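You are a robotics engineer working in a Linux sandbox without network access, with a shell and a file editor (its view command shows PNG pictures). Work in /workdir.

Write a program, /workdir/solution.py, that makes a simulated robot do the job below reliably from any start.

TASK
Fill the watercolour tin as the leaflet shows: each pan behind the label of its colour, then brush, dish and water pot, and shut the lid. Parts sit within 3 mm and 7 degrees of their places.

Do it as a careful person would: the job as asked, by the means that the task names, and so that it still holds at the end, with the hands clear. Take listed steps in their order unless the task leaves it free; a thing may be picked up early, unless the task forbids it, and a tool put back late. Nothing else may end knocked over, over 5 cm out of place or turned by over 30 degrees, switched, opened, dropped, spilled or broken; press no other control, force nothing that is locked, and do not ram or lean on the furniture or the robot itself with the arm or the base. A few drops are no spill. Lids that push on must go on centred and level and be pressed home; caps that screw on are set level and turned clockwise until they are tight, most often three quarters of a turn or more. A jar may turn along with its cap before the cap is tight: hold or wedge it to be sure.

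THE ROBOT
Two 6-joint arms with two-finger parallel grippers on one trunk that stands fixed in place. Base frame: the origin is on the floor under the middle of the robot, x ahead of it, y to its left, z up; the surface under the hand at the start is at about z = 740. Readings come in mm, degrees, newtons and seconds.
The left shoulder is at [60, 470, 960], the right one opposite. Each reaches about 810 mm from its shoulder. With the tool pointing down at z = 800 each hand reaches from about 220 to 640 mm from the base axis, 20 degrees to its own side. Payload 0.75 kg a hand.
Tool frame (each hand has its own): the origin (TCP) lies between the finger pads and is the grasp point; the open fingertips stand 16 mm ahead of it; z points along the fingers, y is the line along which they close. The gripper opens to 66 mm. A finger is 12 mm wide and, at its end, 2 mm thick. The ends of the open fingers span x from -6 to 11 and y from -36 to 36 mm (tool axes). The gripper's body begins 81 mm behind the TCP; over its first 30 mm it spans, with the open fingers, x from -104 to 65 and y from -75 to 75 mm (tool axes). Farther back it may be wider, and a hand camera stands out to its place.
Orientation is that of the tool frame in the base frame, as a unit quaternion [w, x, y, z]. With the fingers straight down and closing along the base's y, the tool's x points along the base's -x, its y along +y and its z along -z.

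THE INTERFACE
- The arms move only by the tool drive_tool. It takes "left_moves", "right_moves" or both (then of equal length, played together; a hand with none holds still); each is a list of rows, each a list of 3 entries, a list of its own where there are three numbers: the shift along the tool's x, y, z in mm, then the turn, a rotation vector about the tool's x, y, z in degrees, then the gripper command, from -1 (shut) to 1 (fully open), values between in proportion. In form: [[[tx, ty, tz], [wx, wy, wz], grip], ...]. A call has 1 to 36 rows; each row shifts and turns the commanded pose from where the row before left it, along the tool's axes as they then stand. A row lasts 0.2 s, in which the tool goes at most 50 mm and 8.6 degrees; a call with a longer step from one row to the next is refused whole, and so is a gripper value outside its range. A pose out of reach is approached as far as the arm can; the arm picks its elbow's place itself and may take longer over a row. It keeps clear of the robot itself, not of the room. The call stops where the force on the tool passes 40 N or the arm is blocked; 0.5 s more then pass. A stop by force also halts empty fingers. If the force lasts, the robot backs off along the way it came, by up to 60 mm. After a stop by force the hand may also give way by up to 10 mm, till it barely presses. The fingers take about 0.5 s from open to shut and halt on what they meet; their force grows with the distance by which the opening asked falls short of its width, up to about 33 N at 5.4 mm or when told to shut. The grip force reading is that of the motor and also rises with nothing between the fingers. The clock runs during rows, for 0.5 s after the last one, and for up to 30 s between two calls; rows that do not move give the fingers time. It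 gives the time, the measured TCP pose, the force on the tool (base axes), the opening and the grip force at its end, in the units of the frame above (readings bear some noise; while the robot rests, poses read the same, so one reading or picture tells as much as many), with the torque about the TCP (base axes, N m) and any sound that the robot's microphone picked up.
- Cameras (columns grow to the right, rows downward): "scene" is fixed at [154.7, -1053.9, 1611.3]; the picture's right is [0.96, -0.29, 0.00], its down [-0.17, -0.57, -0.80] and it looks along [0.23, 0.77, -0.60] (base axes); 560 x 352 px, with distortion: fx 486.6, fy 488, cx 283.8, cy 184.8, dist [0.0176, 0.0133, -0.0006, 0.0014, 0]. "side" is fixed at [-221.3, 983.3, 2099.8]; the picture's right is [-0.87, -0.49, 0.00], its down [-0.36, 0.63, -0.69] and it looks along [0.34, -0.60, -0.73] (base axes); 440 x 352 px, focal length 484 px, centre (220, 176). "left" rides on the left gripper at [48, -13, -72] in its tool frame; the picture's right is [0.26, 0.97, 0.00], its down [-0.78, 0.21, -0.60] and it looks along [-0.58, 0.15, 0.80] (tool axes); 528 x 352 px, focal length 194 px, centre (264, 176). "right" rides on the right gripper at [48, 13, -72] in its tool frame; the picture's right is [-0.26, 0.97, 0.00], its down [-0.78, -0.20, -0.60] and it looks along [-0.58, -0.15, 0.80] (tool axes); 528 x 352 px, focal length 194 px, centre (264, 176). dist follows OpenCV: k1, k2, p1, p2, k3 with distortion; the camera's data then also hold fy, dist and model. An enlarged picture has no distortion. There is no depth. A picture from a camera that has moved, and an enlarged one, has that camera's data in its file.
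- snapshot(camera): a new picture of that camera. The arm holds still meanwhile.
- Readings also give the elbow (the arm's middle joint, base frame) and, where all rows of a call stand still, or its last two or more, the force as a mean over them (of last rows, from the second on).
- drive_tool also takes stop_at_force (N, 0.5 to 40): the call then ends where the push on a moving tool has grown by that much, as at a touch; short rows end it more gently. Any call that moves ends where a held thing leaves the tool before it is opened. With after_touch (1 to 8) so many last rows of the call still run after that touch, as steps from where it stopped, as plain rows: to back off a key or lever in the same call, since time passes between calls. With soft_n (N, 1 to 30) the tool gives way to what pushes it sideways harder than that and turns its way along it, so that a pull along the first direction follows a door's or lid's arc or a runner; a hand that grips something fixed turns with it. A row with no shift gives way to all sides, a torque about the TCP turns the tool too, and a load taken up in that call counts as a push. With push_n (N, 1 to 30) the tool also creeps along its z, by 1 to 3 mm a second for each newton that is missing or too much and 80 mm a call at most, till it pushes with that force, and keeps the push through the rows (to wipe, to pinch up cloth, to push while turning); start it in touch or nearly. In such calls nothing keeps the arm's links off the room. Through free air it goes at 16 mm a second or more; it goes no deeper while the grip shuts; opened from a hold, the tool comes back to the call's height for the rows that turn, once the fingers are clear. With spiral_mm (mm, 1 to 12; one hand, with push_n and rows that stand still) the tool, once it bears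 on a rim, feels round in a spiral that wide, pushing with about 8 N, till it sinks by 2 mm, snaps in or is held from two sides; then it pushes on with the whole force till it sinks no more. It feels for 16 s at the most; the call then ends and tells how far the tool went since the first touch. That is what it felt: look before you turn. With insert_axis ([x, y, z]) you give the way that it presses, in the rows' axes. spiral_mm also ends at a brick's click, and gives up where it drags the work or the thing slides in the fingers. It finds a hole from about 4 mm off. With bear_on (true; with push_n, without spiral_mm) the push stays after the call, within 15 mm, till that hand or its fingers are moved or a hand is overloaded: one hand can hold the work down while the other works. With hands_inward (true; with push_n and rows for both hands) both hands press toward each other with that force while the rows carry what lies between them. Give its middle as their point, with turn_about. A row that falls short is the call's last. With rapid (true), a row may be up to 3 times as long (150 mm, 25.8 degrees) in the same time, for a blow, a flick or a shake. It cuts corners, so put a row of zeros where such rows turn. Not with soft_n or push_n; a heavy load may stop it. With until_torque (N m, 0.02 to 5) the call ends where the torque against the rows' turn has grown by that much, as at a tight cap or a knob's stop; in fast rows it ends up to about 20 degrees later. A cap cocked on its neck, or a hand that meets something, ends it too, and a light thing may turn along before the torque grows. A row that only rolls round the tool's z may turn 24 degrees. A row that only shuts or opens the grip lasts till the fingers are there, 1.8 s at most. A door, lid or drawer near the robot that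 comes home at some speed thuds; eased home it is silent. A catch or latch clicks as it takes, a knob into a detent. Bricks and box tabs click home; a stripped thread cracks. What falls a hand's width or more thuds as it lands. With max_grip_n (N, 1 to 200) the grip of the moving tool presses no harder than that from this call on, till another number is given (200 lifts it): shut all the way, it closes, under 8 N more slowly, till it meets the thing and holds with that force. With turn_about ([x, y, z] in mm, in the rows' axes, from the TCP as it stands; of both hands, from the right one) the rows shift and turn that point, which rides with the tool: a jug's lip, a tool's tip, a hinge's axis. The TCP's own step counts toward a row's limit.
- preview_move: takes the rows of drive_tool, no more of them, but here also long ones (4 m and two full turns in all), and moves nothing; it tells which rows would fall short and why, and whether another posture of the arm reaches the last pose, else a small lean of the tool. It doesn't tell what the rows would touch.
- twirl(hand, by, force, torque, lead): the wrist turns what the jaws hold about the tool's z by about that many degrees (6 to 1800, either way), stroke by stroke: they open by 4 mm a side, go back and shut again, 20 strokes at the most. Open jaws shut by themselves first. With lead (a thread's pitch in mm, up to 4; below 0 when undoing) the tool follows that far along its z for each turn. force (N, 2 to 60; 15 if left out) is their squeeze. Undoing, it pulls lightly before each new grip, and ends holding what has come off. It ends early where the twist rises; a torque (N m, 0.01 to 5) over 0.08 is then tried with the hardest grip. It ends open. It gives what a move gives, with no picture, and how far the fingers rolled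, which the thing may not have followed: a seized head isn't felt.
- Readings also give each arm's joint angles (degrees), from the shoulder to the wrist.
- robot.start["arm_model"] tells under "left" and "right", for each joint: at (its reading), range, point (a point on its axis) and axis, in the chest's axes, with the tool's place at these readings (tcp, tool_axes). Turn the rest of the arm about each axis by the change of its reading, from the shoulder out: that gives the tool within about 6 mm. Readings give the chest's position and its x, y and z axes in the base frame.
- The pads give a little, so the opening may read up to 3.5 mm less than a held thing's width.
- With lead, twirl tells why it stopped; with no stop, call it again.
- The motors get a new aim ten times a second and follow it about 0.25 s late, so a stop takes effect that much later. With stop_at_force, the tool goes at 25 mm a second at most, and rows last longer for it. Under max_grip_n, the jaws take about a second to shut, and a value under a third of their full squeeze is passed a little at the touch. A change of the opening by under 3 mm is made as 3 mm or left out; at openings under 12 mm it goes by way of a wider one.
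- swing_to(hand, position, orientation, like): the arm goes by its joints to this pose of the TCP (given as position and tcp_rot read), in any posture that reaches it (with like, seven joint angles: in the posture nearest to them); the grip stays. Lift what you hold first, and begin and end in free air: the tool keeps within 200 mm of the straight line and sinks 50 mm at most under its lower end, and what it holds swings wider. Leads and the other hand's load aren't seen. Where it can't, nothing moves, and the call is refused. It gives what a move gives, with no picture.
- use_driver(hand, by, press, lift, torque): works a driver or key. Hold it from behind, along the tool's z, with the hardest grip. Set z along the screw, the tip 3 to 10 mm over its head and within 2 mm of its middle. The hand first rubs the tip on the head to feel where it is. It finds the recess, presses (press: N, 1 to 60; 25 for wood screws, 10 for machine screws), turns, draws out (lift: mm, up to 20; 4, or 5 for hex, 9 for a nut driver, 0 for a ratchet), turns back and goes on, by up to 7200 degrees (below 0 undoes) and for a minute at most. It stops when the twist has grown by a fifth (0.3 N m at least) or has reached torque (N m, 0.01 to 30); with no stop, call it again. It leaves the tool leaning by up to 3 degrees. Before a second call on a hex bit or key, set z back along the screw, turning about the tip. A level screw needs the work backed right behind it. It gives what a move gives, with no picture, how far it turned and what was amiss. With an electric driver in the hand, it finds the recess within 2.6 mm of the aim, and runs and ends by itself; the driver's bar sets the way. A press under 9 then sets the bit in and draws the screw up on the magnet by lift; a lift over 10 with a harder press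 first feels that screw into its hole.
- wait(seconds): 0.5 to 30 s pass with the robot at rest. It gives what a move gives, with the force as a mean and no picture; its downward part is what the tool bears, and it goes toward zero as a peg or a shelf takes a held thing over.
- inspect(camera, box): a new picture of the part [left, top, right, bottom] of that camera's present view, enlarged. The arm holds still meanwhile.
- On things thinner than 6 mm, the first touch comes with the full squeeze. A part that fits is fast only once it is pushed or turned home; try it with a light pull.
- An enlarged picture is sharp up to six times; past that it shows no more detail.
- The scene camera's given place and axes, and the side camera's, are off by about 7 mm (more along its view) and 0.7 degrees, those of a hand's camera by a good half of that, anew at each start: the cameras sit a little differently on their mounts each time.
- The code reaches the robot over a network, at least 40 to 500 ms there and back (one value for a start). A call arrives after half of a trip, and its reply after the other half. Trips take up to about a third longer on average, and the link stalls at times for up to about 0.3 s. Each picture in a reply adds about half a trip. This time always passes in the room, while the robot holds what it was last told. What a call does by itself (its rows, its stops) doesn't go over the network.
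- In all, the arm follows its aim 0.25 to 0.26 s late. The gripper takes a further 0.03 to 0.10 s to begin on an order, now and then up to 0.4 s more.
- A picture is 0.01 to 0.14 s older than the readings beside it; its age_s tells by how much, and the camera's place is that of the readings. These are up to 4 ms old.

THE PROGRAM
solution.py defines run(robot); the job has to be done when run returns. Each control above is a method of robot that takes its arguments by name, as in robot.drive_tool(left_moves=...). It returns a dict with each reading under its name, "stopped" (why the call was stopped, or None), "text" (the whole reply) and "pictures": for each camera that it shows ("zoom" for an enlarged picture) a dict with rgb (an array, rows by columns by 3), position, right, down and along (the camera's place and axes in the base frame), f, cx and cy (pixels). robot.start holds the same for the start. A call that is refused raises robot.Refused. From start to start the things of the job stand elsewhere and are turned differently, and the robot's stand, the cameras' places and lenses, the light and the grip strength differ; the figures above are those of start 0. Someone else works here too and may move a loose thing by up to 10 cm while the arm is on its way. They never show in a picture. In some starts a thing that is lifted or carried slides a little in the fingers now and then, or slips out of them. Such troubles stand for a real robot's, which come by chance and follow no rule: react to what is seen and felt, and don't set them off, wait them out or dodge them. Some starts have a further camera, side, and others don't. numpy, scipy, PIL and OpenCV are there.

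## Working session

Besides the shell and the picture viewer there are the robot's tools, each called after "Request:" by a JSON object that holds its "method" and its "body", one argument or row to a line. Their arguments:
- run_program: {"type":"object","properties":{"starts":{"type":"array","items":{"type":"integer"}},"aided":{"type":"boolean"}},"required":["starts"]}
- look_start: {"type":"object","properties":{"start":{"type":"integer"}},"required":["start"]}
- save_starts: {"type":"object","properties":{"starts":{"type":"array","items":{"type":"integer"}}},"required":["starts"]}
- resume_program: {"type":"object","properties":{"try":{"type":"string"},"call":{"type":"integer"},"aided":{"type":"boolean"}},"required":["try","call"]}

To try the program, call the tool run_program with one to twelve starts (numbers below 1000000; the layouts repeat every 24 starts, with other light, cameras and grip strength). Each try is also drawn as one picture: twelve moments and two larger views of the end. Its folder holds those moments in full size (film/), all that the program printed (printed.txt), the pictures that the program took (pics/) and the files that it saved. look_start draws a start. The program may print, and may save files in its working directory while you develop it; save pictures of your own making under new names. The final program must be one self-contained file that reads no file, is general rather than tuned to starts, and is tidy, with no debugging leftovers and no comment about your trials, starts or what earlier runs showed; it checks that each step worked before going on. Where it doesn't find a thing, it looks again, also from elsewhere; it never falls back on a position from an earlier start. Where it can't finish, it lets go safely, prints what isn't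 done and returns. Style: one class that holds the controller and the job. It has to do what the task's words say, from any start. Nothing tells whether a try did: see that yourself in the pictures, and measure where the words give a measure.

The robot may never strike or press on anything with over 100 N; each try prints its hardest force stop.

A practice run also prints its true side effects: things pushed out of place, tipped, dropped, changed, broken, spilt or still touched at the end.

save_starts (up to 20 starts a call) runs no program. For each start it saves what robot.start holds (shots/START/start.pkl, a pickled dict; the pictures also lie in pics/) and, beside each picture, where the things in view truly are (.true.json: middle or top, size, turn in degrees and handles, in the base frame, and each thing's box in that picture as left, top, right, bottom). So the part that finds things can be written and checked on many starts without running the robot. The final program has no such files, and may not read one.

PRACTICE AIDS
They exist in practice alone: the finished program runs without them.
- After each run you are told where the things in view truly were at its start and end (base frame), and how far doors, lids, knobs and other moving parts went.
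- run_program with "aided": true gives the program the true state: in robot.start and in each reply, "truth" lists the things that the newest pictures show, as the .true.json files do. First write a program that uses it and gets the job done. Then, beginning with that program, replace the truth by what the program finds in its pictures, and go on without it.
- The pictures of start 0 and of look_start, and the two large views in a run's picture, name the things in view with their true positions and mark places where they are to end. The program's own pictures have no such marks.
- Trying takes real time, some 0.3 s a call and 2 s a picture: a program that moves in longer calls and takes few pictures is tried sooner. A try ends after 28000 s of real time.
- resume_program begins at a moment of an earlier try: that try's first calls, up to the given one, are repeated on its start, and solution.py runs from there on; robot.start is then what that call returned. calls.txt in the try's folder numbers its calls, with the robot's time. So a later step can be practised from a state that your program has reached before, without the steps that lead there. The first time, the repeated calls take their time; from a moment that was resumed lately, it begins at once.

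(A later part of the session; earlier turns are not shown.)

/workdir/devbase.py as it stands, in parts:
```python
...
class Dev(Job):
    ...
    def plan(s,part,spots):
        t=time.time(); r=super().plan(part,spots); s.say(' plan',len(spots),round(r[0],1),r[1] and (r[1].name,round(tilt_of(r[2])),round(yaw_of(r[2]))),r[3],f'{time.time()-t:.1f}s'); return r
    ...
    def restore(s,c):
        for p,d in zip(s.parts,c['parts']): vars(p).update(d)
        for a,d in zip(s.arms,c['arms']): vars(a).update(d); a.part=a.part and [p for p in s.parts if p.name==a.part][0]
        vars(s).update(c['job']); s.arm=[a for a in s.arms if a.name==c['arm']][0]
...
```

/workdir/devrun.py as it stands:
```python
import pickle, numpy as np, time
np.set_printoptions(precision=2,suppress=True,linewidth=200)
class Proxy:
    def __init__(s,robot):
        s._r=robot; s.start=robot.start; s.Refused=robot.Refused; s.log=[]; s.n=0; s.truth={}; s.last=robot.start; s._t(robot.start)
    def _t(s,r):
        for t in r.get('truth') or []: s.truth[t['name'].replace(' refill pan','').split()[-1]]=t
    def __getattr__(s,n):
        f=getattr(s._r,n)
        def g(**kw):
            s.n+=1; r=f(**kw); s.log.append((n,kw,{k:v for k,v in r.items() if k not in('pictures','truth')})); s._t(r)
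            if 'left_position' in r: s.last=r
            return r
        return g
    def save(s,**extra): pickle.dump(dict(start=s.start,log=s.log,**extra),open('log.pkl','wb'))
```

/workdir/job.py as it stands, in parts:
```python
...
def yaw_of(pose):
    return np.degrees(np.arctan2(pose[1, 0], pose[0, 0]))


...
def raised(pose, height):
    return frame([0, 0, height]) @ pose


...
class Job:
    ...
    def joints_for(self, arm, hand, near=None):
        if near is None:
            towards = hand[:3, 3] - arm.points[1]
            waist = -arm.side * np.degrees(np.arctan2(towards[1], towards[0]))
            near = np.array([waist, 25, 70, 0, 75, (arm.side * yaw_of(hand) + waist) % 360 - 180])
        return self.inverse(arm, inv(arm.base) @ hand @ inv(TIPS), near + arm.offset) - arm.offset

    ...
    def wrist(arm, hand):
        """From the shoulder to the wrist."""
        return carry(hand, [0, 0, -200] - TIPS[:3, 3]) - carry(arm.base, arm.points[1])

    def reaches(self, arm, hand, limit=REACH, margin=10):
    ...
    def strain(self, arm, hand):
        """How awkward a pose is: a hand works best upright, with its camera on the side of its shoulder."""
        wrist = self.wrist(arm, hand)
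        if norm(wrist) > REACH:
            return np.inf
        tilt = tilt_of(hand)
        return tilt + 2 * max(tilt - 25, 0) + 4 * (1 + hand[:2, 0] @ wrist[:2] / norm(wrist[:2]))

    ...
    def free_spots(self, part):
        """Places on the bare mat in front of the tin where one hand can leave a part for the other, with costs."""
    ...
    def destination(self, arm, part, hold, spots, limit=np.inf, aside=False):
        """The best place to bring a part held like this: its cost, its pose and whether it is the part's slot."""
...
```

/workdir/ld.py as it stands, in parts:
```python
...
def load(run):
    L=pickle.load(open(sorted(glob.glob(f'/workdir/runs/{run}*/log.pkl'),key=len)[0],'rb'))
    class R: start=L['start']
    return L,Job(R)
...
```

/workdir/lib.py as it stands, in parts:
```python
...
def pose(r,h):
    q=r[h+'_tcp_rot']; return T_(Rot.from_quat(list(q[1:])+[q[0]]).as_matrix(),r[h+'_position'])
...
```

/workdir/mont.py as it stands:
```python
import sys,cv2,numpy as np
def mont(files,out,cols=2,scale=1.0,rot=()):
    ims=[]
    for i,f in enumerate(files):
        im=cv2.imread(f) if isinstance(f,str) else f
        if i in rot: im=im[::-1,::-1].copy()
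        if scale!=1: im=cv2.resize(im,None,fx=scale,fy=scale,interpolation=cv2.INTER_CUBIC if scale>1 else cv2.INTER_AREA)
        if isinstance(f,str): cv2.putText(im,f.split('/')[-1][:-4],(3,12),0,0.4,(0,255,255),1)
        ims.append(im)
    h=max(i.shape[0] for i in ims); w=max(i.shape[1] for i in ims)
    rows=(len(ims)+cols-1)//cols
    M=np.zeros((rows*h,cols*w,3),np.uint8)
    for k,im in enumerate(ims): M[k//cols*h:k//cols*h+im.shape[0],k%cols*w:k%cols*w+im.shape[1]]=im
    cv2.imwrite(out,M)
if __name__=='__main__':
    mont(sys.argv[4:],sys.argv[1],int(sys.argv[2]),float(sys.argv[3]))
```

```bash
cd /workdir; sed -n 900,1350p job.py
```

```text
        if part.last is not None:
            around = [(0, 0), (-70, 70), (70, -70), (70, 70), (-70, -70)]
            places = [part.last[:2] + shift for shift in around] + sorted(places, key=lambda p: norm(p - part.last[:2]))
        for x, y in places:
            self.scan_at(x, y, min(part.tries / 3, 1))
            if part.pose is not None and not self.missed_at(part, part.pose):
                return
        part.misses.clear()
        if part.pose is None:
            raise Trouble('it is not to be seen')

    def lose(self, part, place):
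        part.pose, part.last, part.rest, part.seated = None, place[:3, 3], None, False

    # Planning

    @staticmethod
    def width(kind, hold):
        return float(np.abs(hold[1, :2]) @ kind.size[:2]) if kind in (PAN, DISH) else kind.size[1]

    def strain(self, arm, hand):
        """How awkward a pose is: a hand works best upright, with its camera on the side of its shoulder."""
        wrist = self.wrist(arm, hand)
        if norm(wrist) > REACH:
            return np.inf
        tilt = tilt_of(hand)
        return tilt + 2 * max(tilt - 25, 0) + 4 * (1 + hand[:2, 0] @ wrist[:2] / norm(wrist[:2]))

    def crowding(self, arm, part, hand, opening):
        """How much a pose lacks room for the fingers and the hand."""
        if not self.reaches(arm, hand):
            return np.inf
        points = self.hull(hand, opening)
        boxes = [(self.tin @ pose, size) for pose, size in TIN_WALLS]
        boxes += [(self.tin @ other.slot if other.seated else other.pose, other.kind.size) for other in self.parts
                  if other is not part and (other.seated or other.pose is not None)]
        room = min(distance_to_box(points, *box) for box in boxes)
        return 8 * max(3 - room, 0) + 3 * max(14 - distance_to_box(points, self.lid(LID_OPEN), LID_SIZE), 0)

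    def free_spots(self, part):
        """Places on the bare mat in front of the tin where one hand can leave a part for the other, with costs."""
        length, width, height = part.kind.size
        ground = lattice(np.arange(-length / 2 - 6, length / 2 + 7, 4), np.linspace(-1, 1, 12) * (12 + width / 2),
                         (-height,))
        others = [other for other in self.parts if other is not part and other.pose is not None and not other.seated]
        finisher, spots = self.nearest_arm(carry(self.tin, part.slot[:3, 3])), []
        for x, y, yaw in product(range(-120, 121, 30), (-118, -134), (0, 30, -30)):
            spot = level([*carry(self.tin, [x, y, 0])[:2], TABLE + height], yaw_of(self.tin) + yaw)
            red, green, blue = self.colours_at(self.mat, spot, ground).T + 15
            taken = any(distance_to_box(carry(spot, ground), other.pose, other.kind.size) < 8 for other in others)
            if np.mean(green > 1.08 * np.sqrt(red * blue)) > .97 and not taken:
                stretch = norm(spot[:2, 3] - finisher.points[1, :2])
                cost = 35 + 40 * part.relays + .35 * max(stretch - 570, 0) + .05 * abs(yaw) - .1 * (y + 118)
                spots.append((cost, spot))
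        return spots

    def destination(self, arm, part, hold, spots, limit=np.inf, aside=False):
        """The best place to bring a part held like this: its cost, its pose and whether it is the part's slot."""
        options = []
        for cost, place, home in [(1000 * aside, self.tin @ part.slot, True)] + [(*spot, False) for spot in spots]:
            for alike in part.kind.alike if cost < limit else ():
                hand = place @ alike @ inv(hold)
                outside = max(abs(carry(inv(self.tin), carry(hand, arm.eye[:3, 3]))[0]) - 110, 0) if home else 0
                options.append((cost + self.strain(arm, hand) + .08 * outside, hand, place @ alike, home))
        best = limit, None, False
        for cost, hand, place, home in sorted(options, key=lambda option: option[0]):
            if cost < best[0]:
                cost += self.crowding(arm, part, raised(hand, 2), self.width(part.kind, hold) + 8)
                best = min(best, (cost, place, home), key=lambda option: option[0])
        return best

    def plan(self, part, spots):
        """The best way to take a part: its cost, the arm, the hand's pose on the part and the fingers' opening."""
        kind, options = part.kind, []
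        floor = INSERT + .5 if part.pose[2, 3] - kind.size[2] > TABLE + 4 else TABLE
        slacks = (7,) if self.over_tin(part.pose[:3, 3]) else (12, 7)
        for arm, side, lean, slack in product(self.arms, kind.sides, (0, 8, 15, 20, 25, 30, 35, 40), slacks):
            grasp = side @ raised(frame(kind.grip, pointing_down(0, lean)), 5 * np.sin(np.radians(lean)))
            width = self.width(kind, inv(grasp))
            cost = (.3 * self.strain(arm, part.pose @ grasp) + .6 * (width - kind.size[1]) + 2 * (slacks[0] - slack)
                    + 1.1 * abs(side[0, 3] - kind.sides[0][0, 3])
                    + self.random.uniform(0, 8) * np.clip(part.tries - 3, 0, 4))
            options.append((cost, arm, grasp, width + slack))
        best = 200, None, None, None
        for cost, arm, grasp, opening in sorted(options, key=lambda option: option[0]):
            if cost < best[0]:
                sunk = max(floor - self.hull(part.pose @ grasp, opening)[:, 2].min(), 0) * (kind is BRUSH)
                grasp = raised(grasp, sunk)
                cost += self.crowding(arm, part, part.pose @ grasp, opening) + 8 * sunk
                more, place, _ = self.destination(arm, part, inv(grasp), spots, best[0] - cost)
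                if place is not None:
                    best = cost + more, arm, grasp, opening
        return best

    def mat_spots(self, arm, part):
        if gap(self.surveyed, self.tin)[0] > 25:
            self.survey_tin(arm)
        return self.free_spots(part)

    # Picking and placing

    def take(self, part):
        """Finds a part, makes sure of it from close by and grips it."""
        if part.pose is None:
            self.find(part)
        cost, arm, grasp, opening = self.plan(part, [])
        if cost > 35:
            cost, arm, grasp, opening = self.plan(part, self.mat_spots(self.arm, part))
        if arm is None:
            self.lose(part, part.pose)
            raise Trouble('no hand can take it')
        self.engage(arm)
        arm.grip = opening / 33 - 1
        self.travel(arm, self.within_reach(arm, raised(part.pose @ grasp, 45)))
        self.confirm(arm, part, 6, 7, 4)
        for _ in range(3):
            self.ease(arm, raised(part.pose @ grasp, 15))
            before = part.pose
            self.confirm(arm, part, 1, 1.5, 1)
            if gap(before, part.pose)[0] < 4:
                break
        self.ease(arm, part.pose @ grasp, .15)
        if self.lower(arm, part.pose @ grasp, np.inf, 0) > 3.5:
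            self.lose(part, part.pose)
            raise Trouble('the fingers did not get down beside it')
        error = inv(self.hand(arm)) @ part.pose @ grasp
        arm.hold = frame(error[:3, 3] * [1, 0, 1], turn(turn_of(error) * [0, 1, 0])) @ inv(grasp)
        arm.part, part.last = part, part.pose[:3, 3]
        self.set_opening(arm, 0)
        self.check_grip(arm)
        return arm

    def fetch(self, part):
        arm = self.take(part)
        self.move(arm, self.within_reach(arm, raised(self.hand(arm), 30)), step=12)
        self.see_hold(arm)

    def slide(self, part):
        """Shifts the brush along its groove."""
        shift = (part.slot - part.rest)[0, 3] - .5
        arm = self.take(part)
        goal = raised(frame(shift * self.tin[:3, 0]) @ self.hand(arm), 1.5)
        for _ in range(3):
            if norm(self.ease(arm, goal)[:2]) < 1:
                break
        self.let_go(arm)
        self.verify(part)

    def confirm(self, arm, part, yaw, shift, height):
        """Measures a loose part from close by and checks its colour."""
        kind, view = part.kind, self.look_at(arm, part.kind, part.pose)
        tilt = .3 + min(tilt_of(part.pose), 2)
        on_mat = level([*part.pose[:2, 3], TABLE + kind.size[2]], yaw_of(part.pose))
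        pose = self.see_part(view, kind, .56, .96 if kind is BRUSH else .6,
                             (0, part.pose, [tilt, tilt, yaw, shift, shift, height]),
                             (.03, on_mat, [.3, .3, 8, 9, 9, 2]), (.12, part.pose, [6, 6, 8, 9, 9, 5]))
        if pose is None or self.over_tin(pose[:3, 3]) and pose[2, 3] < INSERT + kind.seat - 4:
            part.misses.append(part.pose)
            self.lose(part, part.pose if part.last is None else frame(part.last))
            raise Trouble('it is not where it was')
        part.pose, colour = pose, self.colour_of(view, kind, pose)
        if kind is BRUSH and self.bristles(view, pose @ REVERSED) > max(self.bristles(view, pose), 0) + .12:
            part.pose = pose @ REVERSED
            raise Trouble('it lies the other way round')
        if colour is not None and kind is PAN:
            self.name_things([SimpleNamespace(kind=PAN, pose=pose, colour=colour, trust=1.6, doubt=0)])
            if part.pose is not pose:
                raise Trouble('the pan that was taken for it has another colour')

    def check_grip(self, arm):
        if abs(arm.opening + 1 - self.width(arm.part.kind, arm.hold)) > 4:
            raise Trouble('it is not properly in the fingers')

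    def see_hold(self, arm):
        """Follows the held part if it has clearly slid or turned between the fingers."""
        self.check_grip(arm)
        kind, hand = arm.part.kind, self.hand(arm)
        guess, loose = hand @ arm.hold, [.5, 8, .5, 4, .3, 4]
        pose = self.see_part(self.look_at(arm, kind, guess), kind, .5, .8, (0, guess, [.1, .3, .1, .2, .1, .2], hand),
                             (.1, guess, [.1, .3, .1, 4, .1, .2], hand), (.15, guess, loose, hand),
                             (.15, guess, loose, hand, slice(-64, None)))
        if pose is not None:
            arm.hold = inv(hand) @ pose

    def see_both(self, arm, shift):
        """Measures the held part and the tin. Returns how far the tin is from where it was thought."""
        self.see_hold(arm)
        tin = self.see_tin(self.look(arm), .6, shift / 3, shift, 1.2, self.load(arm))
        if tin is None:
            self.survey_tin(arm)
            return np.inf
        moved, self.tin = norm(carry(tin, arm.part.slot[:3, 3]) - carry(self.tin, arm.part.slot[:3, 3])), tin
        return moved

    def deliver(self, arm, aside=False):
        """Brings the held part home, or aside to where it can be taken anew if this hand cannot."""
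        part = arm.part
        for _ in range(5):
            cost, place, home = self.destination(arm, part, arm.hold, [], aside=aside)
            if cost > 35:
                cost, place, home = self.destination(arm, part, arm.hold, self.mat_spots(arm, part), aside=aside)
            if place is None:
                break
            alike = inv(part.slot) @ inv(self.tin) @ place
            over = inv(self.tin) @ place
            over[1:3, 3] = -35 if home else -70, part.kind.size[2] + 32
            self.travel(arm, self.within_reach(arm, self.tin @ over @ inv(arm.hold)))
            if self.see_both(arm, 9) > 20:
                continue
            if not home:
                return self.set_down(arm, level([*carry(self.tin, (inv(self.tin) @ place)[:3, 3])[:2], place[2, 3]], 0)
                                     @ frame(rotation=place[:3, :3]))
            if self.insert(arm, alike):
                self.let_go(arm)
                return self.verify(part, arm)
        raise Trouble('it could not be brought to its place')

    def insert(self, arm, alike):
        """Presses the held part into its slot, or holds the brush just over it, as its groove would catch a fingertip.
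        Returns False if the tin has gone."""
        part = arm.part
        depth = part.kind.size[2] - part.kind.seat

        def goal(height, shift=(0, 0)):
            return self.tin @ frame([*shift, height]) @ part.slot @ alike @ inv(arm.hold)

        self.move(arm, self.within_reach(arm, goal(depth + 22)))
        for shift in ((0, 0), (0, 0), (1.3, 0), (-1.3, 0), (0, 1.2), (0, -1.2)):
            for _ in range(3):
                self.ease(arm, goal(depth + 11, shift))
                moved = self.see_both(arm, 3)
                if moved > 20:
                    return False
                if moved < 3:
                    break
            stop = max(-self.hull(inv(self.tin) @ goal(0), arm.opening + 8)[:, 2].min(), 0)
            last = stop + 1.2 if part.kind is BRUSH else -3.5
            if self.lower(arm, goal(0, shift), depth + 1, last) < max(min(stop + 2, 5), last + 3):
                return True
            self.move(arm, self.within_reach(arm, goal(depth + 20)), step=8)
        raise Trouble('it does not go into its slot')

    def let_go(self, arm):
        part, hand = arm.part, self.hand(arm)
        arm.part, part.pose, part.last = None, hand @ arm.hold, (hand @ arm.hold)[:3, 3]
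        for slack, height in ((8, 15), (2, 25)):
            self.set_opening(arm, self.width(part.kind, arm.hold) + slack)
            self.move(arm, self.within_reach(arm, raised(hand, height)), step=5)
            if (self.hand(arm) - hand)[2, 3] > 4:
                arm.grip = 1.
                return self.move(arm, self.within_reach(arm, raised(hand, 38)), step=12)
        raise Trouble('a finger is caught')

    def set_down(self, arm, place):
        part = arm.part
        self.move(arm, self.within_reach(arm, raised(place @ inv(arm.hold), 35)), raised(place @ inv(arm.hold), 15))
        self.ease(arm, raised(place @ inv(arm.hold), -2.5), 0)
        self.let_go(arm)
        part.pose, part.relays = level([*part.pose[:2, 3], place[2, 3]], yaw_of(part.pose)), part.relays + 1
        self.confirm(arm, part, 2, 3, 2)

    def see_slot(self, part, arm):
        """Yields pictures of a slot in which the tin was measured; the first from where an arm stands, if one is
        given. Where the brush lies along its groove shows only from the side."""
        brush, outline = part.kind is BRUSH, corners(*part.kind.size[:2], part.kind.seat + 2)
        for yaw in (90, 60, 120):
            place = carry(self.tin, part.slot[:3, 3] + brush * np.array([5, -30, 0]))
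            if arm and not brush:
                view = self.look_at(arm, part.kind, self.tin @ part.slot, 1.5)
            else:
                arm = self.nearest_arm(place)
                view = self.look_from_above(arm, place, 165, yaw_of(self.tin) + yaw if brush else -yaw * arm.side, 1.5)
            tin = self.see_tin(view, .6, 1.5, 4, 1.2, [(self.tin @ part.slot, outline)]) if view else None
            if tin is None:
                self.survey_tin(arm)
            else:
                self.tin = tin
                yield view
            arm = None

    def verify(self, part, arm=None):
        """Looks whether a part is home, and once more from elsewhere if that is in doubt."""
        length, margins, part.seated, part.rest = 2.3 if part.seated else 1.8, [], False, None
        for view in self.see_slot(part, arm):
            if part.kind is BRUSH:
                part.pose = self.see_part(view, BRUSH, .58, 1, (0, self.tin @ part.slot, [4, 4, 2, 6, 2, 2.5]))
                if part.pose is not None and self.bristles(view, part.pose) > .1:
                    part.rest = inv(self.tin) @ part.pose
                    part.seated = self.in_groove(part, length)
                    return
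                continue
            pose, margin = self.see_seat(view, part)
            if pose is not None:
                if not margins or abs(margin) > abs(margins[0]):
                    part.rest = inv(self.tin) @ pose
                margins.append(margin)
                part.pose, part.seated = self.tin @ part.rest, sum(margins) > (-.025 if margins[1:] else .01)
                if part.seated or margins[1:]:
                    return
        self.lose(part, self.tin @ part.slot)

    @staticmethod
    def in_groove(brush, length):
        """Whether the brush rests level in its groove, no farther off along it than a given length."""
        error = inv(brush.slot) @ brush.rest
        return norm(error[:2, 3] / [length, 2.3]) < 1 and error[2, 3] < 2.2 and tilt_of(error) < 4.5

    # The lid

    def fork(self, arm, style, angle, behind=0, away=0):
        """A hand that comes in from its own side and has the lid's edge between its open fingers."""
        radius, lean, yaw = style
        place = carry(frame(HINGE, turn([-angle, 0, 0])), [(max(yaw - 8, 0) * .4 - 112) * arm.side, -radius, 0])
        rotation = pointing_down(90 - (90 - yaw) * arm.side, lean)
        return self.tin @ frame(place + [0, behind, 0], rotation) @ frame([0, 0, -away])

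    def raise_lid(self):
        """Swings the lid over its hinge, to where it can be pushed down from above."""
        start = self.lid_angle if self.lid_angle > LID_RAISED else LID_OPEN
        for style, arm in product(FORKS, self.arms):
            if all(self.reaches(arm, self.fork(arm, style, *pose), REACH + 10, 4)
                   for pose in ((start, 23, 70), (start, 23), (95,), (58,), (58, 8, 60))):
                break
        else:
            raise Trouble('no hand reaches it')
        if arm is not self.arm:
            self.survey_tin(arm)
        self.travel(arm, self.fork(arm, style, start, 23, 70))
        self.move(arm, self.fork(arm, style, start, 23), step=10)
        self.move(arm, *[self.fork(arm, style, angle) for angle in [*np.arange(start - 2, 60, -5), 58]])
        self.move(arm, self.fork(arm, style, 58, 8), self.fork(arm, style, 58, 8, 60), step=8)
        self.lid_angle = LID_RAISED
        self.rise(arm, OVER_LID)

    def on_lid(self, arm, angle, above, lean):
        """A hand with its shut fingertips over the lid's outer face, near the catch."""
        place = carry(inv(self.tin) @ self.lid(angle), [-10 * arm.side, -52, above])
        return self.tin @ frame(place, pointing_down(90 - 70 * arm.side, lean))

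    def press_lid(self):
        """Pushes the lid down and presses it home, and feels whether it has come all the way."""
        arm, start = self.nearest_arm(carry(self.tin, [0, -56, 0])), max(self.lid_angle, 4)
        lean = next(lean for lean in range(10, 61, 5) if lean == 60 or all(
            self.reaches(arm, self.on_lid(arm, angle, 10, lean)) for angle in (start, 0)))
        self.engage(arm)
        arm.grip = -1.
        self.travel(arm, self.within_reach(arm, self.on_lid(arm, start, 40, lean)))
        self.move(arm, *[self.on_lid(arm, angle, 0, lean) for angle in np.arange(start + 4, 4, -4)], step=10)
        for depth in range(-6, 16, 3):
            height = self.ease(arm, self.on_lid(arm, 0, -depth, lean), 0, brief=True)[2] - depth
            if height + depth > 11:
                break
        self.lid_angle, self.pressed = 0, -6 < height < 1.5
        self.rise(arm, TRAVEL + 30)

    def close_lid(self):
        expected = self.lid_angle
        self.survey_tin(self.arm)
        if self.lid_angle > LID_RAISED or self.lid_angle == LID_RAISED and expected == 0:
            self.raise_lid()
        elif self.lid_angle > 3 or not self.pressed:
            self.press_lid()
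        else:
            self.shut = True

    # Recovering

    def rise(self, arm, height):
        hand = self.hand(arm)
        self.move(arm, self.within_reach(arm, raised(hand, max(height - hand[2, 3], 5))), step=10)

    def back_off(self):
        """Gets the working arm free after a mishap and notes a part that it has lost."""
        arm = self.arm
        self.anchor(arm)
        part = arm.part
        if part and abs(arm.opening + 1 - self.width(part.kind, arm.hold)) > 4:
            self.set_opening(arm, min(self.width(part.kind, arm.hold), 40) + 14 if arm.opening < 40 else 66)
            self.lose(part, self.hand(arm))
            arm.part = None
        self.rise(arm, OVER_LID if self.full else TRAVEL + 5)

    def persist(self, name, step, done, attempts):
        """Repeats a step until it has worked."""
        for _ in range(attempts):
            try:
                if not done():
                    step()
            except (Trouble, self.robot.Refused) as trouble:
                print('%s: %s' % (name, trouble))
                try:
                    self.back_off()
                except (Trouble, self.robot.Refused):
                    self.anchor(self.arm)
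        return done()

    # The job

    def install(self, part):
        part.tries += 1
        if self.arm.part:
            self.deliver(self.arm, aside=True)
        if part.last is not None and self.over_tin(part.last, 20):
            self.verify(part)
        if part.seated:
            return
        if part.kind is BRUSH and part.rest is not None and self.in_groove(part, 25):
            self.slide(part)
        else:
            self.fetch(part)
            self.deliver(self.arm)

    def review(self):
        """Makes sure that every part is still home."""
        for part in sorted(self.parts, key=lambda part: part.slot[0, 3] * self.arm.side):
            self.verify(part, self.arm)
        self.full = all(part.seated for part in self.parts)

    def fill(self):
        for part in self.parts:
            if not self.persist(part.name, lambda: self.install(part), lambda: part.seated, 14 - part.tries):
                return
        self.review()

    def run(self):
        for arm in self.arms:
            self.anchor(arm)
        if self.persist('finding the tin', self.prepare, lambda: self.ready, 3):
            if self.persist('filling', self.fill, lambda: self.full, 4):
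                self.persist('lid', self.close_lid, lambda: self.shut, 10)
        self.persist('letting go', lambda: self.deliver(self.arm, aside=True), lambda: not self.arm.part, 3)
        for arm in self.arms:
            self.persist('parking', lambda: self.park(arm), lambda: arm.parked, 2)
        missing = ', '.join(part.name for part in self.parts if not part.seated)
        print('Done.' if self.shut else 'Not done: the lid is not shut. Not in place: %s.' % (missing or 'nothing'))


def run(robot):
    Job(robot).run()
```

```bash
cd /workdir; cat devbase.py; cat dev/stub.py; cat replan.py; cat ld.py; cat ed.py
```

```text
from job import *
from devrun import *
import traceback,sys,time,copy,glob
def rel(A,B): D=inv(A)@B; return f'{D[:3,3].round(1)} {turn_of(D).round(1)}'
def tr(P,n):
    if n not in P.truth or 'tin' not in P.truth: return ''
    t=P.truth[n]; tin=P.truth['tin']; T=level(tin['centre'][:2]+[0],tin['yaw'])
    return f"TRUE {t['centre']} tilt {t['tilt']} off {(carry(inv(T),t['centre'])[:2]-SLOTS[n]).round(1)} dyaw {(t['yaw']-tin['yaw']+45)%90-45} tin {tin['centre'][:2]} {tin['yaw']}"
class Dev(Job):
    def __init__(s,robot):
        s.moves=[]; s.views=[]; s.tag=''; s.f=open('trace.txt','w'); super().__init__(robot)
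    def say(s,*a): print(f'[{s.robot.n} v{len(s.views)-1} {s.robot.last.get("clock",0):.0f}s]',*a,file=s.f,flush=True)
    steps=None
    def ease(s,arm,g,*a,**k):
        q=arm.joints.copy(); e=super().ease(arm,g,*a,**k); s.moves.append((arm.name,q,arm.joints.copy(),g,e,arm.lag.copy(),sys._getframe(1).f_code.co_name))
        f=s.robot.last[arm.name+'_contact_force']; t=s.robot.last['text']; snd=' '.join(l for l in t.split('\n') if 'click' in l or 'thud' in l or 'sound' in l)
        if s.steps is not None: s.steps.append(f'({e[0]:.1f} {e[1]:.1f} {e[2]:.1f}|{f[2]:.0f}{snd})')
        else: s.say('  ease',sys._getframe(1).f_code.co_name,f'z{g[2,3]:.1f}',e.round(1),f,snd)
        return e
    def look(s,arm,*a,**k):
        v=super().look(arm,*a,**k); v.arm=arm.name; v.truth=dict(s.robot.truth); v.tag=s.tag+' '+sys._getframe(1+(sys._getframe(1).f_code.co_name=='look_at')).f_code.co_name; v.call=s.robot.n; v.fits=[]; v.calls=[]; s.views.append(v); return v
    def fit(s,view,image,guess,start,edges,*a):
        r=super().fit(view,image,guess,start,edges,*a); s.lastfit=r
        if hasattr(view,'fits'): view.fits.append((r[0],edges))
        return r
    def search(s,*a): r=super().search(*a); s.lastscore=r[1]; return r
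    def match(s,view,kind,guess,spread,pivot=None,*a):
        r=super().match(view,kind,guess,spread,pivot,*a); p,h,sh=s.lastfit
        view.calls.append(('part',[n for n,x in KINDS.items() if x is kind][0],guess,spread,pivot,r))
        s.say('  part',sys._getframe(2).f_code.co_name,h,round(sh,2),round(float(s.lastscore),2),rel(guess,r[0]),f'z{r[0][2,3]:.1f}'); return r
    def lower(s,arm,g,c,l):
        s.steps=[]; h=super().lower(arm,g,c,l); s.say('  lower',round(h,1),'last',round(l,1),' '.join(s.steps)); s.steps=None; return h
    def see_tin(s,view,*a,**k):
        g=s.tin; r=super().see_tin(view,*a,**k); p,h,sh=s.lastfit
        view.calls.append(('tin',[(x.seated,x.rest) for x in s.parts],g,a,k,r))
        s.say('  tin',sys._getframe(1).f_code.co_name,'OK' if r is not None else 'FAIL',h,round(sh,2),round(float(s.lastscore),2),rel(g,r) if r is not None else '',f'z{p[2,3]:.1f} tilt{tilt_of(p):.1f}'); return r
    def calibrate_eye(s,arm): r=super().calibrate_eye(arm); s.say('eye',arm.name,r[0],r[1][:3,3].round(1)); return r
    def calibrate(s,arm): s.tag='cal'; super().calibrate(arm); s.say('offsets',arm.offset.round(1),arm.white); s.tag='scan'
    def scan(s,*a):
        super().scan(*a); s.say('scan',' '.join(f'{p.name}:{p.pose[0,3]:.0f},{p.pose[1,3]:.0f},{yaw_of(p.pose):.0f}/{colour_misfit(p.colour,p.paint):.0f}' for p in s.parts if p.pose is not None and not p.seated))
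    def plan(s,part,spots):
        t=time.time(); r=super().plan(part,spots); s.say(' plan',len(spots),round(r[0],1),r[1] and (r[1].name,round(tilt_of(r[2])),round(yaw_of(r[2]))),r[3],f'{time.time()-t:.1f}s'); return r
    limit=2200
    def scan_at(s,*a):
        if s.robot.last.get('clock',0)>s.limit: raise SystemError('too long')
        return super().scan_at(*a)
    def install(s,part): s.tag=part.name; s.say('INSTALL',part.name); s.checkpoint(); super().install(part)
    def raise_lid(s): s.tag='lid'; s.say('RAISE'); super().raise_lid()
    def press_lid(s): s.tag='lid'; s.say('PRESS'); super().press_lid(); s.say('PRESSED',s.pressed)
    def close_lid(s): s.tag='lid'; s.say('CLOSE'); s.checkpoint(); super().close_lid()
    def review(s): s.tag='review'; s.say('REVIEW'); s.checkpoint(); super().review()
    def prepare(s): super().prepare(); s.say('BASE',[rel(np.eye(4),inv(s.tin)@a.base@s.tin) for a in s.arms])
    def see_face(s,view):
        t=time.time(); r=super().see_face(view); s.say('  face',r is not None,s.lastfit[1:],f'{time.time()-t:.1f}s'); return r
    def survey_tin(s,arm):
        r=super().survey_tin(arm); T=s.robot.truth
        s.say('SURVEY',arm.name,s.tin[:3,3].round(1),round(yaw_of(s.tin),1),'lid',round(s.lid_angle,1),'TRUE',*((T['tin']['centre'],T['tin']['yaw'],T.get('lid',{}).get('now')) if 'tin' in T else ())); return r
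    points=None
    def checkpoint(s):
        if s.points is None: s.points={}
        strip=lambda o,*k:{a:copy.deepcopy(b) for a,b in vars(o).items() if a not in k}
        s.points[s.robot.n]=dict(parts=[strip(p,'kind') for p in s.parts],arms=[dict(strip(a,'part'),part=a.part and a.part.name) for a in s.arms],arm=s.arm.name,
            job={k:getattr(s,k) for k in ('tin','surveyed','mat','lid_angle','shut','ready','full','pressed')})
    def restore(s,c):
        for p,d in zip(s.parts,c['parts']): vars(p).update(d)
        for a,d in zip(s.arms,c['arms']): vars(a).update(d); a.part=a.part and [p for p in s.parts if p.name==a.part][0]
        vars(s).update(c['job']); s.arm=[a for a in s.arms if a.name==c['arm']][0]
    def slide(s,part): s.say('SLIDE'); super().slide(part)
    def see_seat(s,view,part):
        r=super().see_seat(view,part); view.calls.append(('seat',part.name,s.tin,r)); s.say('  seat',part.name,s.lastfit[1],round(s.lastfit[2],2),f'margin {r[1]:.3f}',r[0] is not None and rel(s.tin@part.slot,r[0])); return r
    def verify(s,part,arm=None):
        super().verify(part,arm); s.say(' HOME' if part.seated else ' NOT HOME',part.name,part.rest is not None and rel(part.slot,part.rest),tr(s.robot,part.name))
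    def let_go(s,arm):
        n=s.robot.n; z=s.hand(arm)[2,3]; h=inv(s.tin@arm.part.slot)@s.hand(arm)@arm.hold; t=tilt_of(s.hand(arm)); super().let_go(arm); s.say('  LETGO calls',s.robot.n-n,'rose',round(s.hand(arm)[2,3]-z,1),'at',h[:3,3].round(1),f'tilt {t:.0f}')
    def back_off(s): s.say('TROUBLE',sys.exc_info()[1],s.arm.opening); super().back_off()
KINDS=dict(PAN=PAN,DISH=DISH,POT=POT,BRUSH=BRUSH,PALE_PAN=PALE_PAN)
def main(robot,exp=lambda j,P:j.run(),cls=Dev,resume=None):
    P=Proxy(robot); t=time.time()
    if resume:
        P.old=pickle.load(open(f'/workdir/runs/{resume[0]}/log.pkl','rb')); P.start=P.old['start']; P.n=resume[1]
    j=cls(P)
    if resume and resume[1] in (P.old.get('points') or {}): j.restore(P.old['points'][resume[1]])
    try: exp(j,P)
    except Exception: traceback.print_exc(file=sys.stdout)
    for a in j.arms: a.part=None
    P.save(moves=j.moves,views=j.views,arms=j.arms,points=j.points)
    print(f'real {time.time()-t:.0f}s cpu {time.process_time():.0f}s')
_print=print
def quiet():
    import job; seen={}
    def p(*a):
        k=' '.join(map(str,a)); seen[k]=seen.get(k,0)+1
        if seen[k]<=2: _print(k)
    job.print=p
quiet()
class Dropper(Dev):
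    """practice only: lets a carried part go at a random moment"""
    rate=.3; only=None; seed=0
    def __init__(s,robot):
        super().__init__(robot); s.rng=np.random.default_rng(int(abs(robot.start['left_position'][0])*10+abs(robot.start['right_position'][1])*100+np.sum(robot.start['pictures']['scene']['rgb'][0]))+s.seed); s.when=None; s.dropped={}
    def fetch(s,part):
        n=s.dropped.get(part.name,0)
        s.when=None if n or s.rng.random()>(s.only or {}).get(part.name,s.rate) else int(s.rng.choice([0,1,2],p=[.25,.6,.15]))
        super().fetch(part)
    def move(s,arm,*g,**k):
        s.armed=False
        if arm.part and s.when is not None:
            s.armed=s.when==0; s.when=s.when-1 if s.when else None
        super().move(arm,*g,**k)
    armed=False
    def drive(s,arm,commands,rest=0):
        if not(s.armed and arm.part): return super().drive(arm,commands,rest)
        s.armed=False; s.dropped[arm.part.name]=1; k=int(s.rng.integers(1,len(commands)-1)); w=s.width(arm.part.kind,arm.hold)
        f=s.robot.drive_tool
        def g(**kw):
            rows=kw[arm.name+'_moves']
            for r in rows[k:k+2]: r[2]=(w+5)/33-1
            kw[arm.name+'_moves']=rows+[[[0,0,0],[0,0,0],-1.]]*3
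            del s.robot.drive_tool
            return f(**kw)
        s.robot.drive_tool=g
        s.say('DROP',arm.part.name,k,len(commands),(inv(s.tin)@commands[k])[:3,3].round())
        super().drive(arm,commands,rest)
    def find(s,part):
        super().find(part); s.say('FOUND',part.name,part.pose[:3,3].round(),round(yaw_of(part.pose)),tr(s.robot,part.name))
import sys; sys.path.insert(0,'/workdir')
from devbase import *
def run(robot): main(robot)
from ld import *
import devbase,time,os,importlib.util
spec=importlib.util.spec_from_file_location('old','dev/job_v7.py'); old=importlib.util.module_from_spec(spec); spec.loader.exec_module(old)
def prep(M,L,c):
    class R: start=L['start']
    j=M.Job(R); devbase.Dev.restore(j,c); return j
def best(j,p):
    r=j.plan(p,[])
    if r[0]>35: r=j.plan(p,j.free_spots(p))
    return r
f=lambda r:f"{r[0]:.0f} {r[1].name} t{tilt_of(r[2]):.0f} y{yaw_of(r[2]):.0f} x{r[2][0,3]:.0f} {r[3]}" if r[1] else 'none'
for run in sys.argv[1:]:
    L,_=load(run); T=open(glob.glob(f'runs/{run}')[0]+'/trace.txt').read().split('\n'); n=0; tt=0
    for l in T:
        if 'INSTALL' in l:
            k=int(l[1:].split()[0]); name=l.split()[-1]; out=[]
            import job
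            for M in (old,job):
                j=prep(M,L,L['points'][k]); p=[p for p in j.parts if p.name==name][0]; p.tries=0
                if p.pose is None and run.endswith('115'): p.pose=level([432,268,762],84)
                if p.pose is None: break
                t=time.time(); out.append(f(best(j,p))); t=time.time()-t
            if out:
                n+=1; tt=max(tt,t)
                if out[0].split()[1:5]!=out[1].split()[1:5] or out[1].split()[-1] in('35.0','19','54.0'): print(run,k,name,'|',out[0],'|',out[1])
    print(run,n,f'{tt:.1f}s')
from job import *
import pickle,sys,glob
from mont import mont
np.set_printoptions(precision=2,suppress=True,linewidth=200)
def load(run):
    L=pickle.load(open(sorted(glob.glob(f'/workdir/runs/{run}*/log.pkl'),key=len)[0],'rb'))
    class R: start=L['start']
    return L,Job(R)
def draw(j,v,T,E,k=1,col=(0,255,255),im=None):
    if im is None: im=cv2.resize(v.rgb[...,::-1],None,fx=k,fy=k,interpolation=cv2.INTER_CUBIC)
    for u in j.project(v,T,E[:,:3])*k:
        if np.abs(u).max()<5000: cv2.circle(im,(int(u[0]),int(u[1])),0 if k==1 else 1,col,-1)
    return im
class Ed:
    def __init__(s,p='/workdir/job.py'): s.p=p; s.s=open(p).read()
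    def rep(s,a,b):
        assert s.s.count(a)==1,(s.s.count(a),a); s.s=s.s.replace(a,b)
    def block(s,a,b,new):
        assert s.s.count(a)==1,(s.s.count(a),a); i=s.s.index(a); k=s.s.index(b,i+1); s.s=s.s[:i]+new+s.s[k:]
    def save(s): compile(s.s,s.p,'exec'); open(s.p,'w').write(s.s)
```

```bash
cd /workdir; cat > d148.py <<'EOF'
from ld import *
import devbase
L,j=load('048_start148')
print(L['points'].keys())
for call in (91,103):
    devbase.Dev.restore(j,L['points'][call])
    p=[p for p in j.parts if p.name=='teal'][0]
    arm=j.arms[0]
    print('call',call,'tin',j.tin[:3,3],yaw_of(j.tin),'surveyed',j.surveyed[:3,3],'pose',p.pose[:3,3],yaw_of(p.pose))
    spots=j.free_spots(p)
    print(len(spots),[(round(c),s[:2,3].round().tolist(),round(yaw_of(s))) for c,s in spots])
    if call==91:
        r=j.plan(p,spots); print(r[0],r[1].name,r[2].round(2),r[3]); hold=inv(r[2])
    else: hold=arm.hold
    print('hold',hold.round(2))
    print(j.destination(arm,p,hold,spots))
    for cost,place in [(0,j.tin@p.slot)]+spots:
        for alike in p.kind.alike:
            hand=place@alike@inv(hold)
            print(round(cost),place[:2,3].round(),round(yaw_of(hand)),round(norm(j.wrist(arm,hand))),round(j.strain(arm,hand),1),j.reaches(arm,raised(hand,2)), end=' | ')
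        print()
EOF
python3 d148.py
```

```text
dict_keys([40, 61, 91, 103, 105, 107, 109, 111, 113, 115, 117, 119, 121, 123, 125, 127])
call 91 tin [ 435.22 -164.7   748.59] -87.8351724729792 surveyed [ 438.08 -164.2   751.1 ] pose [323.  160.8 761. ] 126.0
27 [(35, [313.0, -49.0], -88), (36, [313.0, -49.0], -58), (36, [313.0, -49.0], -118), (35, [314.0, -79.0], -88), (36, [314.0, -79.0], -58), (36, [314.0, -79.0], -118), (35, [315.0, -109.0], -88), (36, [315.0, -109.0], -58), (36, [315.0, -109.0], -118), (35, [316.0, -139.0], -88), (36, [316.0, -139.0], -58), (36, [316.0, -139.0], -118), (35, [317.0, -169.0], -88), (36, [317.0, -169.0], -58), (36, [317.0, -169.0], -118), (35, [318.0, -199.0], -88), (36, [318.0, -199.0], -58), (36, [318.0, -199.0], -118), (35, [320.0, -229.0], -88), (36, [320.0, -229.0], -58), (36, [320.0, -229.0], -118), (35, [321.0, -259.0], -88), (36, [321.0, -259.0], -58), (36, [321.0, -259.0], -118), (35, [322.0, -289.0], -88), (36, [322.0, -289.0], -58), (36, [322.0, -289.0], -118)]
42.658960310947805 left [[ 1.  -0.   0.   0. ]
 [-0.  -1.   0.   0. ]
 [ 0.   0.  -1.  -7.5]
 [ 0.   0.   0.   1. ]] 40.00000000000001
hold [[ 1.  -0.   0.   0. ]
 [-0.  -1.  -0.  -0. ]
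 [-0.  -0.  -1.  -7.5]
 [ 0.   0.   0.   1. ]]
(np.float64(42.65550099994369), array([[  0.04,   1.  ,   0.  , 312.77],
       [ -1.  ,   0.04,   0.  , -49.24],
       [  0.  ,   0.  ,   1.  , 754.  ],
       [  0.  ,   0.  ,   0.  ,   1.  ]]), False)
0 [ 432. -114.] -88 689 inf False | 0 [ 432. -114.] 92 696 inf False | 
35 [313. -49.] -88 574 7.7 True | 35 [313. -49.] 92 581 0.3 False | 
36 [313. -49.] -58 574 8.0 False | 36 [313. -49.] 122 581 0.0 False | 
36 [313. -49.] -118 575 6.3 False | 36 [313. -49.] 62 580 1.6 False | 
35 [314. -79.] -88 601 inf False | 35 [314. -79.] 92 609 inf False | 
36 [314. -79.] -58 601 inf False | 36 [314. -79.] 122 609 inf False | 
36 [314. -79.] -118 603 inf False | 36 [314. -79.] 62 607 inf False | 
35 [ 315. -109.] -88 629 inf False | 35 [ 315. -109.] 92 636 inf False | 
36 [ 315. -109.] -58 629 inf False | 36 [ 315. -109.] 122 637 inf False | 
36 [ 315. -109.] -118 630 inf False | 36 [ 315. -109.] 62 635 inf False | 
35 [ 316. -139.] -88 657 inf False | 35 [ 316. -139.] 92 664 inf False | 
36 [ 316. -139.] -58 657 inf False | 36 [ 316. -139.] 122 665 inf False | 
36 [ 316. -139.] -118 658 inf False | 36 [ 316. -139.] 62 663 inf False | 
35 [ 317. -169.] -88 685 inf False | 35 [ 317. -169.] 92 693 inf False | 
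36 [ 317. -169.] -58 685 inf False | 36 [ 317. -169.] 122 693 inf False | 
36 [ 317. -169.] -118 686 inf False | 36 [ 317. -169.] 62 691 inf False | 
35 [ 318. -199.] -88 714 inf False | 35 [ 318. -199.] 92 721 inf False | 
36 [ 318. -199.] -58 713 inf False | 36 [ 318. -199.] 122 721 inf False | 
36 [ 318. -199.] -118 715 inf False | 36 [ 318. -199.] 62 720 inf False | 
35 [ 320. -229.] -88 742 inf False | 35 [ 320. -229.] 92 749 inf False | 
36 [ 320. -229.] -58 742 inf False | 36 [ 320. -229.] 122 749 inf False | 
36 [ 320. -229.] -118 743 inf False | 36 [ 320. -229.] 62 748 inf False | 
35 [ 321. -259.] -88 770 inf False | 35 [ 321. -259.] 92 778 inf False | 
36 [ 321. -259.] -58 770 inf False | 36 [ 321. -259.] 122 778 inf False | 
36 [ 321. -259.] -118 772 inf False | 36 [ 321. -259.] 62 777 inf False | 
35 [ 322. -289.] -88 799 inf False | 35 [ 322. -289.] 92 807 inf False | 
36 [ 322. -289.] -58 799 inf False | 36 [ 322. -289.] 122 807 inf False | 
36 [ 322. -289.] -118 800 inf False | 36 [ 322. -289.] 62 806 inf False | 
call 103 tin [ 435.22 -164.7   748.59] -87.8351724729792 surveyed [ 438.08 -164.2   751.1 ] pose [322.09 162.82 763.15] 125.02265651257268
27 [(35, [313.0, -49.0], -88), (36, [313.0, -49.0], -58), (36, [313.0, -49.0], -118), (35, [314.0, -79.0], -88), (36, [314.0, -79.0], -58), (36, [314.0, -79.0], -118), (35, [315.0, -109.0], -88), (36, [315.0, -109.0], -58), (36, [315.0, -109.0], -118), (35, [316.0, -139.0], -88), (36, [316.0, -139.0], -58), (36, [316.0, -139.0], -118), (35, [317.0, -169.0], -88), (36, [317.0, -169.0], -58), (36, [317.0, -169.0], -118), (35, [318.0, -199.0], -88), (36, [318.0, -199.0], -58), (36, [318.0, -199.0], -118), (35, [320.0, -229.0], -88), (36, [320.0, -229.0], -58), (36, [320.0, -229.0], -118), (35, [321.0, -259.0], -88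), (36, [321.0, -259.0], -58), (36, [321.0, -259.0], -118), (35, [322.0, -289.0], -88), (36, [322.0, -289.0], -58), (36, [322.0, -289.0], -118)]
hold [[ 1.    0.   -0.   -0.25]
 [ 0.   -1.    0.    0.04]
 [-0.   -0.   -1.   -6.65]
 [ 0.    0.    0.    1.  ]]
(inf, None, False)
0 [ 432. -114.] -88 690 inf False | 0 [ 432. -114.] 92 695 inf False | 
35 [313. -49.] -88 574 7.7 False | 35 [313. -49.] 92 580 0.4 False | 
36 [313. -49.] -58 574 8.0 False | 36 [313. -49.] 122 581 0.1 False | 
36 [313. -49.] -118 575 6.4 False | 36 [313. -49.] 62 579 1.7 False | 
35 [314. -79.] -88 602 inf False | 35 [314. -79.] 92 608 inf False | 
36 [314. -79.] -58 602 inf False | 36 [314. -79.] 122 608 inf False | 
36 [314. -79.] -118 603 inf False | 36 [314. -79.] 62 607 inf False | 
35 [ 315. -109.] -88 630 inf False | 35 [ 315. -109.] 92 636 inf False | 
36 [ 315. -109.] -58 629 inf False | 36 [ 315. -109.] 122 636 inf False | 
36 [ 315. -109.] -118 631 inf False | 36 [ 315. -109.] 62 635 inf False | 
35 [ 316. -139.] -88 658 inf False | 35 [ 316. -139.] 92 664 inf False | 
36 [ 316. -139.] -58 657 inf False | 36 [ 316. -139.] 122 664 inf False | 
36 [ 316. -139.] -118 659 inf False | 36 [ 316. -139.] 62 663 inf False | 
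35 [ 317. -169.] -88 686 inf False | 35 [ 317. -169.] 92 692 inf False | 
36 [ 317. -169.] -58 686 inf False | 36 [ 317. -169.] 122 692 inf False | 
36 [ 317. -169.] -118 687 inf False | 36 [ 317. -169.] 62 691 inf False | 
35 [ 318. -199.] -88 714 inf False | 35 [ 318. -199.] 92 720 inf False | 
36 [ 318. -199.] -58 714 inf False | 36 [ 318. -199.] 122 721 inf False | 
36 [ 318. -199.] -118 715 inf False | 36 [ 318. -199.] 62 719 inf False | 
35 [ 320. -229.] -88 742 inf False | 35 [ 320. -229.] 92 749 inf False | 
36 [ 320. -229.] -58 742 inf False | 36 [ 320. -229.] 122 749 inf False | 
36 [ 320. -229.] -118 743 inf False | 36 [ 320. -229.] 62 748 inf False | 
35 [ 321. -259.] -88 771 inf False | 35 [ 321. -259.] 92 777 inf False | 
36 [ 321. -259.] -58 771 inf False | 36 [ 321. -259.] 122 778 inf False | 
36 [ 321. -259.] -118 772 inf False | 36 [ 321. -259.] 62 776 inf False | 
35 [ 322. -289.] -88 800 inf False | 35 [ 322. -289.] 92 806 inf False | 
36 [ 322. -289.] -58 800 inf False | 36 [ 322. -289.] 122 806 inf False | 
36 [ 322. -289.] -118 801 inf False | 36 [ 322. -289.] 62 805 inf False | 
```

```bash
cd /workdir; ls runs/048_start148/ runs/048_start148/film | head -40; python3 - <<'EOF'
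from ld import *
L,j=load('048_start148')
m=L['points'][91]['job']['mat']
a=cv2.resize(m.rgb[...,::-1],None,fx=1.5,fy=1.5,interpolation=cv2.INTER_CUBIC)
b=cv2.resize(L['start']['pictures']['scene']['rgb'][...,::-1],None,fx=1.5,fy=1.5,interpolation=cv2.INTER_CUBIC)
cv2.imwrite('pics/m.png',np.hstack([a,b]))
EOF
```

```text
runs/048_start148/:
calls.txt
film
film.png
log.pkl
pics
printed.txt
solution.py
trace.txt

runs/048_start148/film:
00_0s.png
01_11s.png
02_32s.png
03_47s.png
04_73s.png
05_92s.png
06_110s.png
07_125s.png
08_149s.png
09_168s.png
10_198s.png
11_218s.png
```

View /workdir/pics/m.png

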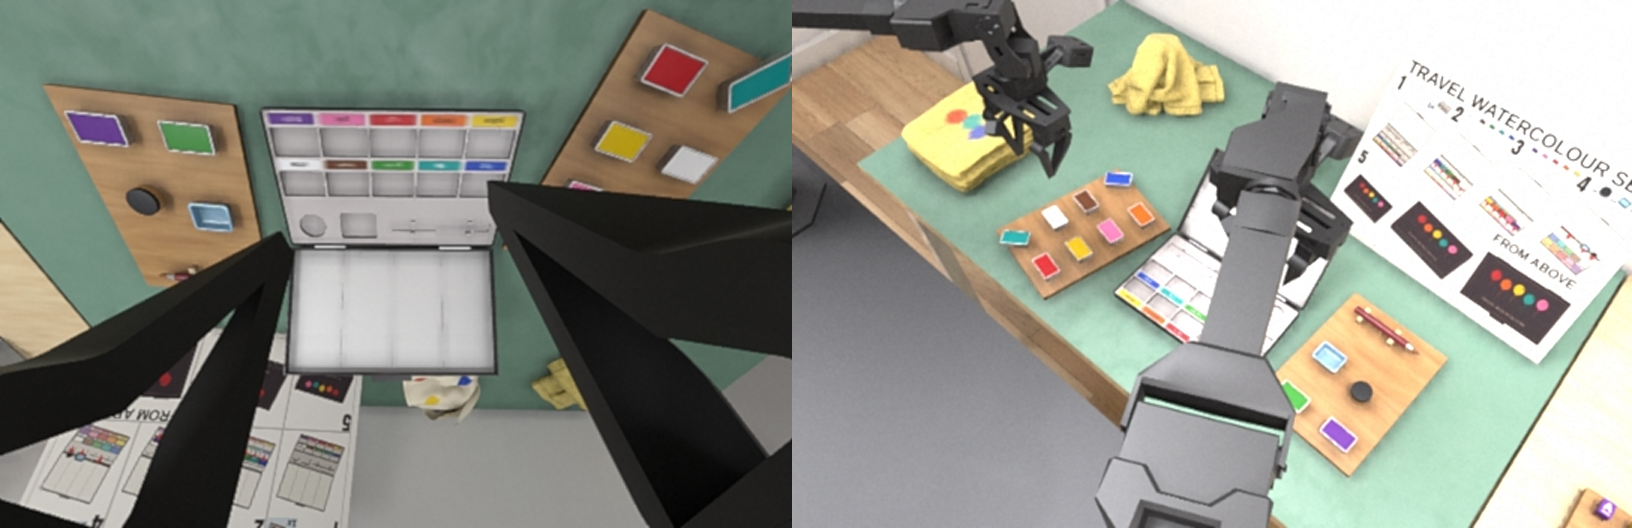

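```bash
cd /workdir; cat >> d148.py <<'EOF'
print(arm.limits.T)
for cost,place in spots[:3]:
    for alike in p.kind.alike:
        hand=raised(place@alike@inv(hold),2)
        print(round(yaw_of(hand)),j.joints_for(arm,hand))
print(norm(arm.points[1]-arm.points[2])+norm(arm.points[2]-arm.points[4]))
EOF
python3 d148.py | tail -10; python3 - <<'EOF'
import glob,json
for f in sorted(glob.glob('/workdir/shots/*/pics/000_scene.true.json'),key=lambda s:int(s.split('/')[3]))[:20]:
    d=json.load(open(f)); 
    T=d if isinstance(d,list) else d.get('things',d)
    if f.split('/')[3]=='0': print(str(T)[:1500])
EOF
```

```text
36 [ 322. -289.] -118 801 inf False | 36 [ 322. -289.] 62 805 inf False | 
[[-175. -104.    2. -175. -105. -175.]
 [ 175.   70.  178.  175.  126.  175.]]
-88 [ 65.06  60.    48.82  -4.57  72.74 158.38]
92 [ 65.35  61.97  44.85  -4.55  74.69 -21.33]
-58 [  65.24   59.91   49.     -4.55   72.64 -171.45]
122 [65.18 62.07 44.65 -4.56 74.79  8.49]
-118 [ 64.92  60.35  48.12  -4.58  73.08 128.25]
62 [ 65.49  61.59  45.6   -4.54  74.31 -51.2 ]
605.9315242762395
[{'name': 'watercolour tin', 'centre': [475.0, 2.0, 747.0], 'size': [262.0, 158.0, 14.0], 'yaw': -72.0, 'tilt': 0, 'foot_top_z': [740.0, 754.0], 'box': [234, 163, 332, 232]}, {'name': 'teal refill pan', 'centre': [318.0, 314.0, 756.0], 'size': [47.0, 28.0, 14.0], 'yaw': -94.0, 'tilt': 0, 'foot_top_z': [749.0, 763.0], 'box': [203, 139, 213, 150]}, {'name': 'red refill pan', 'centre': [312.0, 230.0, 756.0], 'size': [47.0, 28.0, 14.0], 'yaw': -94.0, 'tilt': 0, 'foot_top_z': [749.0, 763.0], 'box': [205, 153, 215, 165]}, {'name': 'white refill pan', 'centre': [380.0, 310.0, 756.0], 'size': [47.0, 28.0, 14.0], 'yaw': -94.0, 'tilt': 0, 'foot_top_z': [749.0, 763.0], 'box': [221, 137, 231, 148]}, {'name': 'yellow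 refill pan', 'centre': [374.0, 226.0, 756.0], 'size': [47.0, 28.0, 14.0], 'yaw': -94.0, 'tilt': 0, 'foot_top_z': [749.0, 763.0], 'box': [224, 150, 235, 162]}, {'name': 'brown refill pan', 'centre': [441.0, 306.0, 756.0], 'size': [47.0, 28.0, 14.0], 'yaw': -94.0, 'tilt': 0, 'foot_top_z': [749.0, 763.0], 'box': [239, 134, 250, 145]}, {'name': 'pink refill pan', 'centre': [436.0, 222.0, 756.0], 'size': [47.0, 28.0, 14.0], 'yaw': -94.0, 'tilt': 0, 'foot_top_z': [749.0, 763.0], 'box': [244, 148, 255, 160]}, {'name': 'blue refill pan', 'centre': [521.0, 307.0, 756.0], 'size': [47.0, 28.0, 14.0], 'yaw': -160.0, 'tilt': 0, 'foot_top_z': [749.0, 763.0], 'box': [260, 130, 275, 141]}, {'name': 'orange refill pan', 'centre': [498.0, 218.0, 756.0], 'size': [47.0, 28.0, 14.0], 'yaw': -94.0
```

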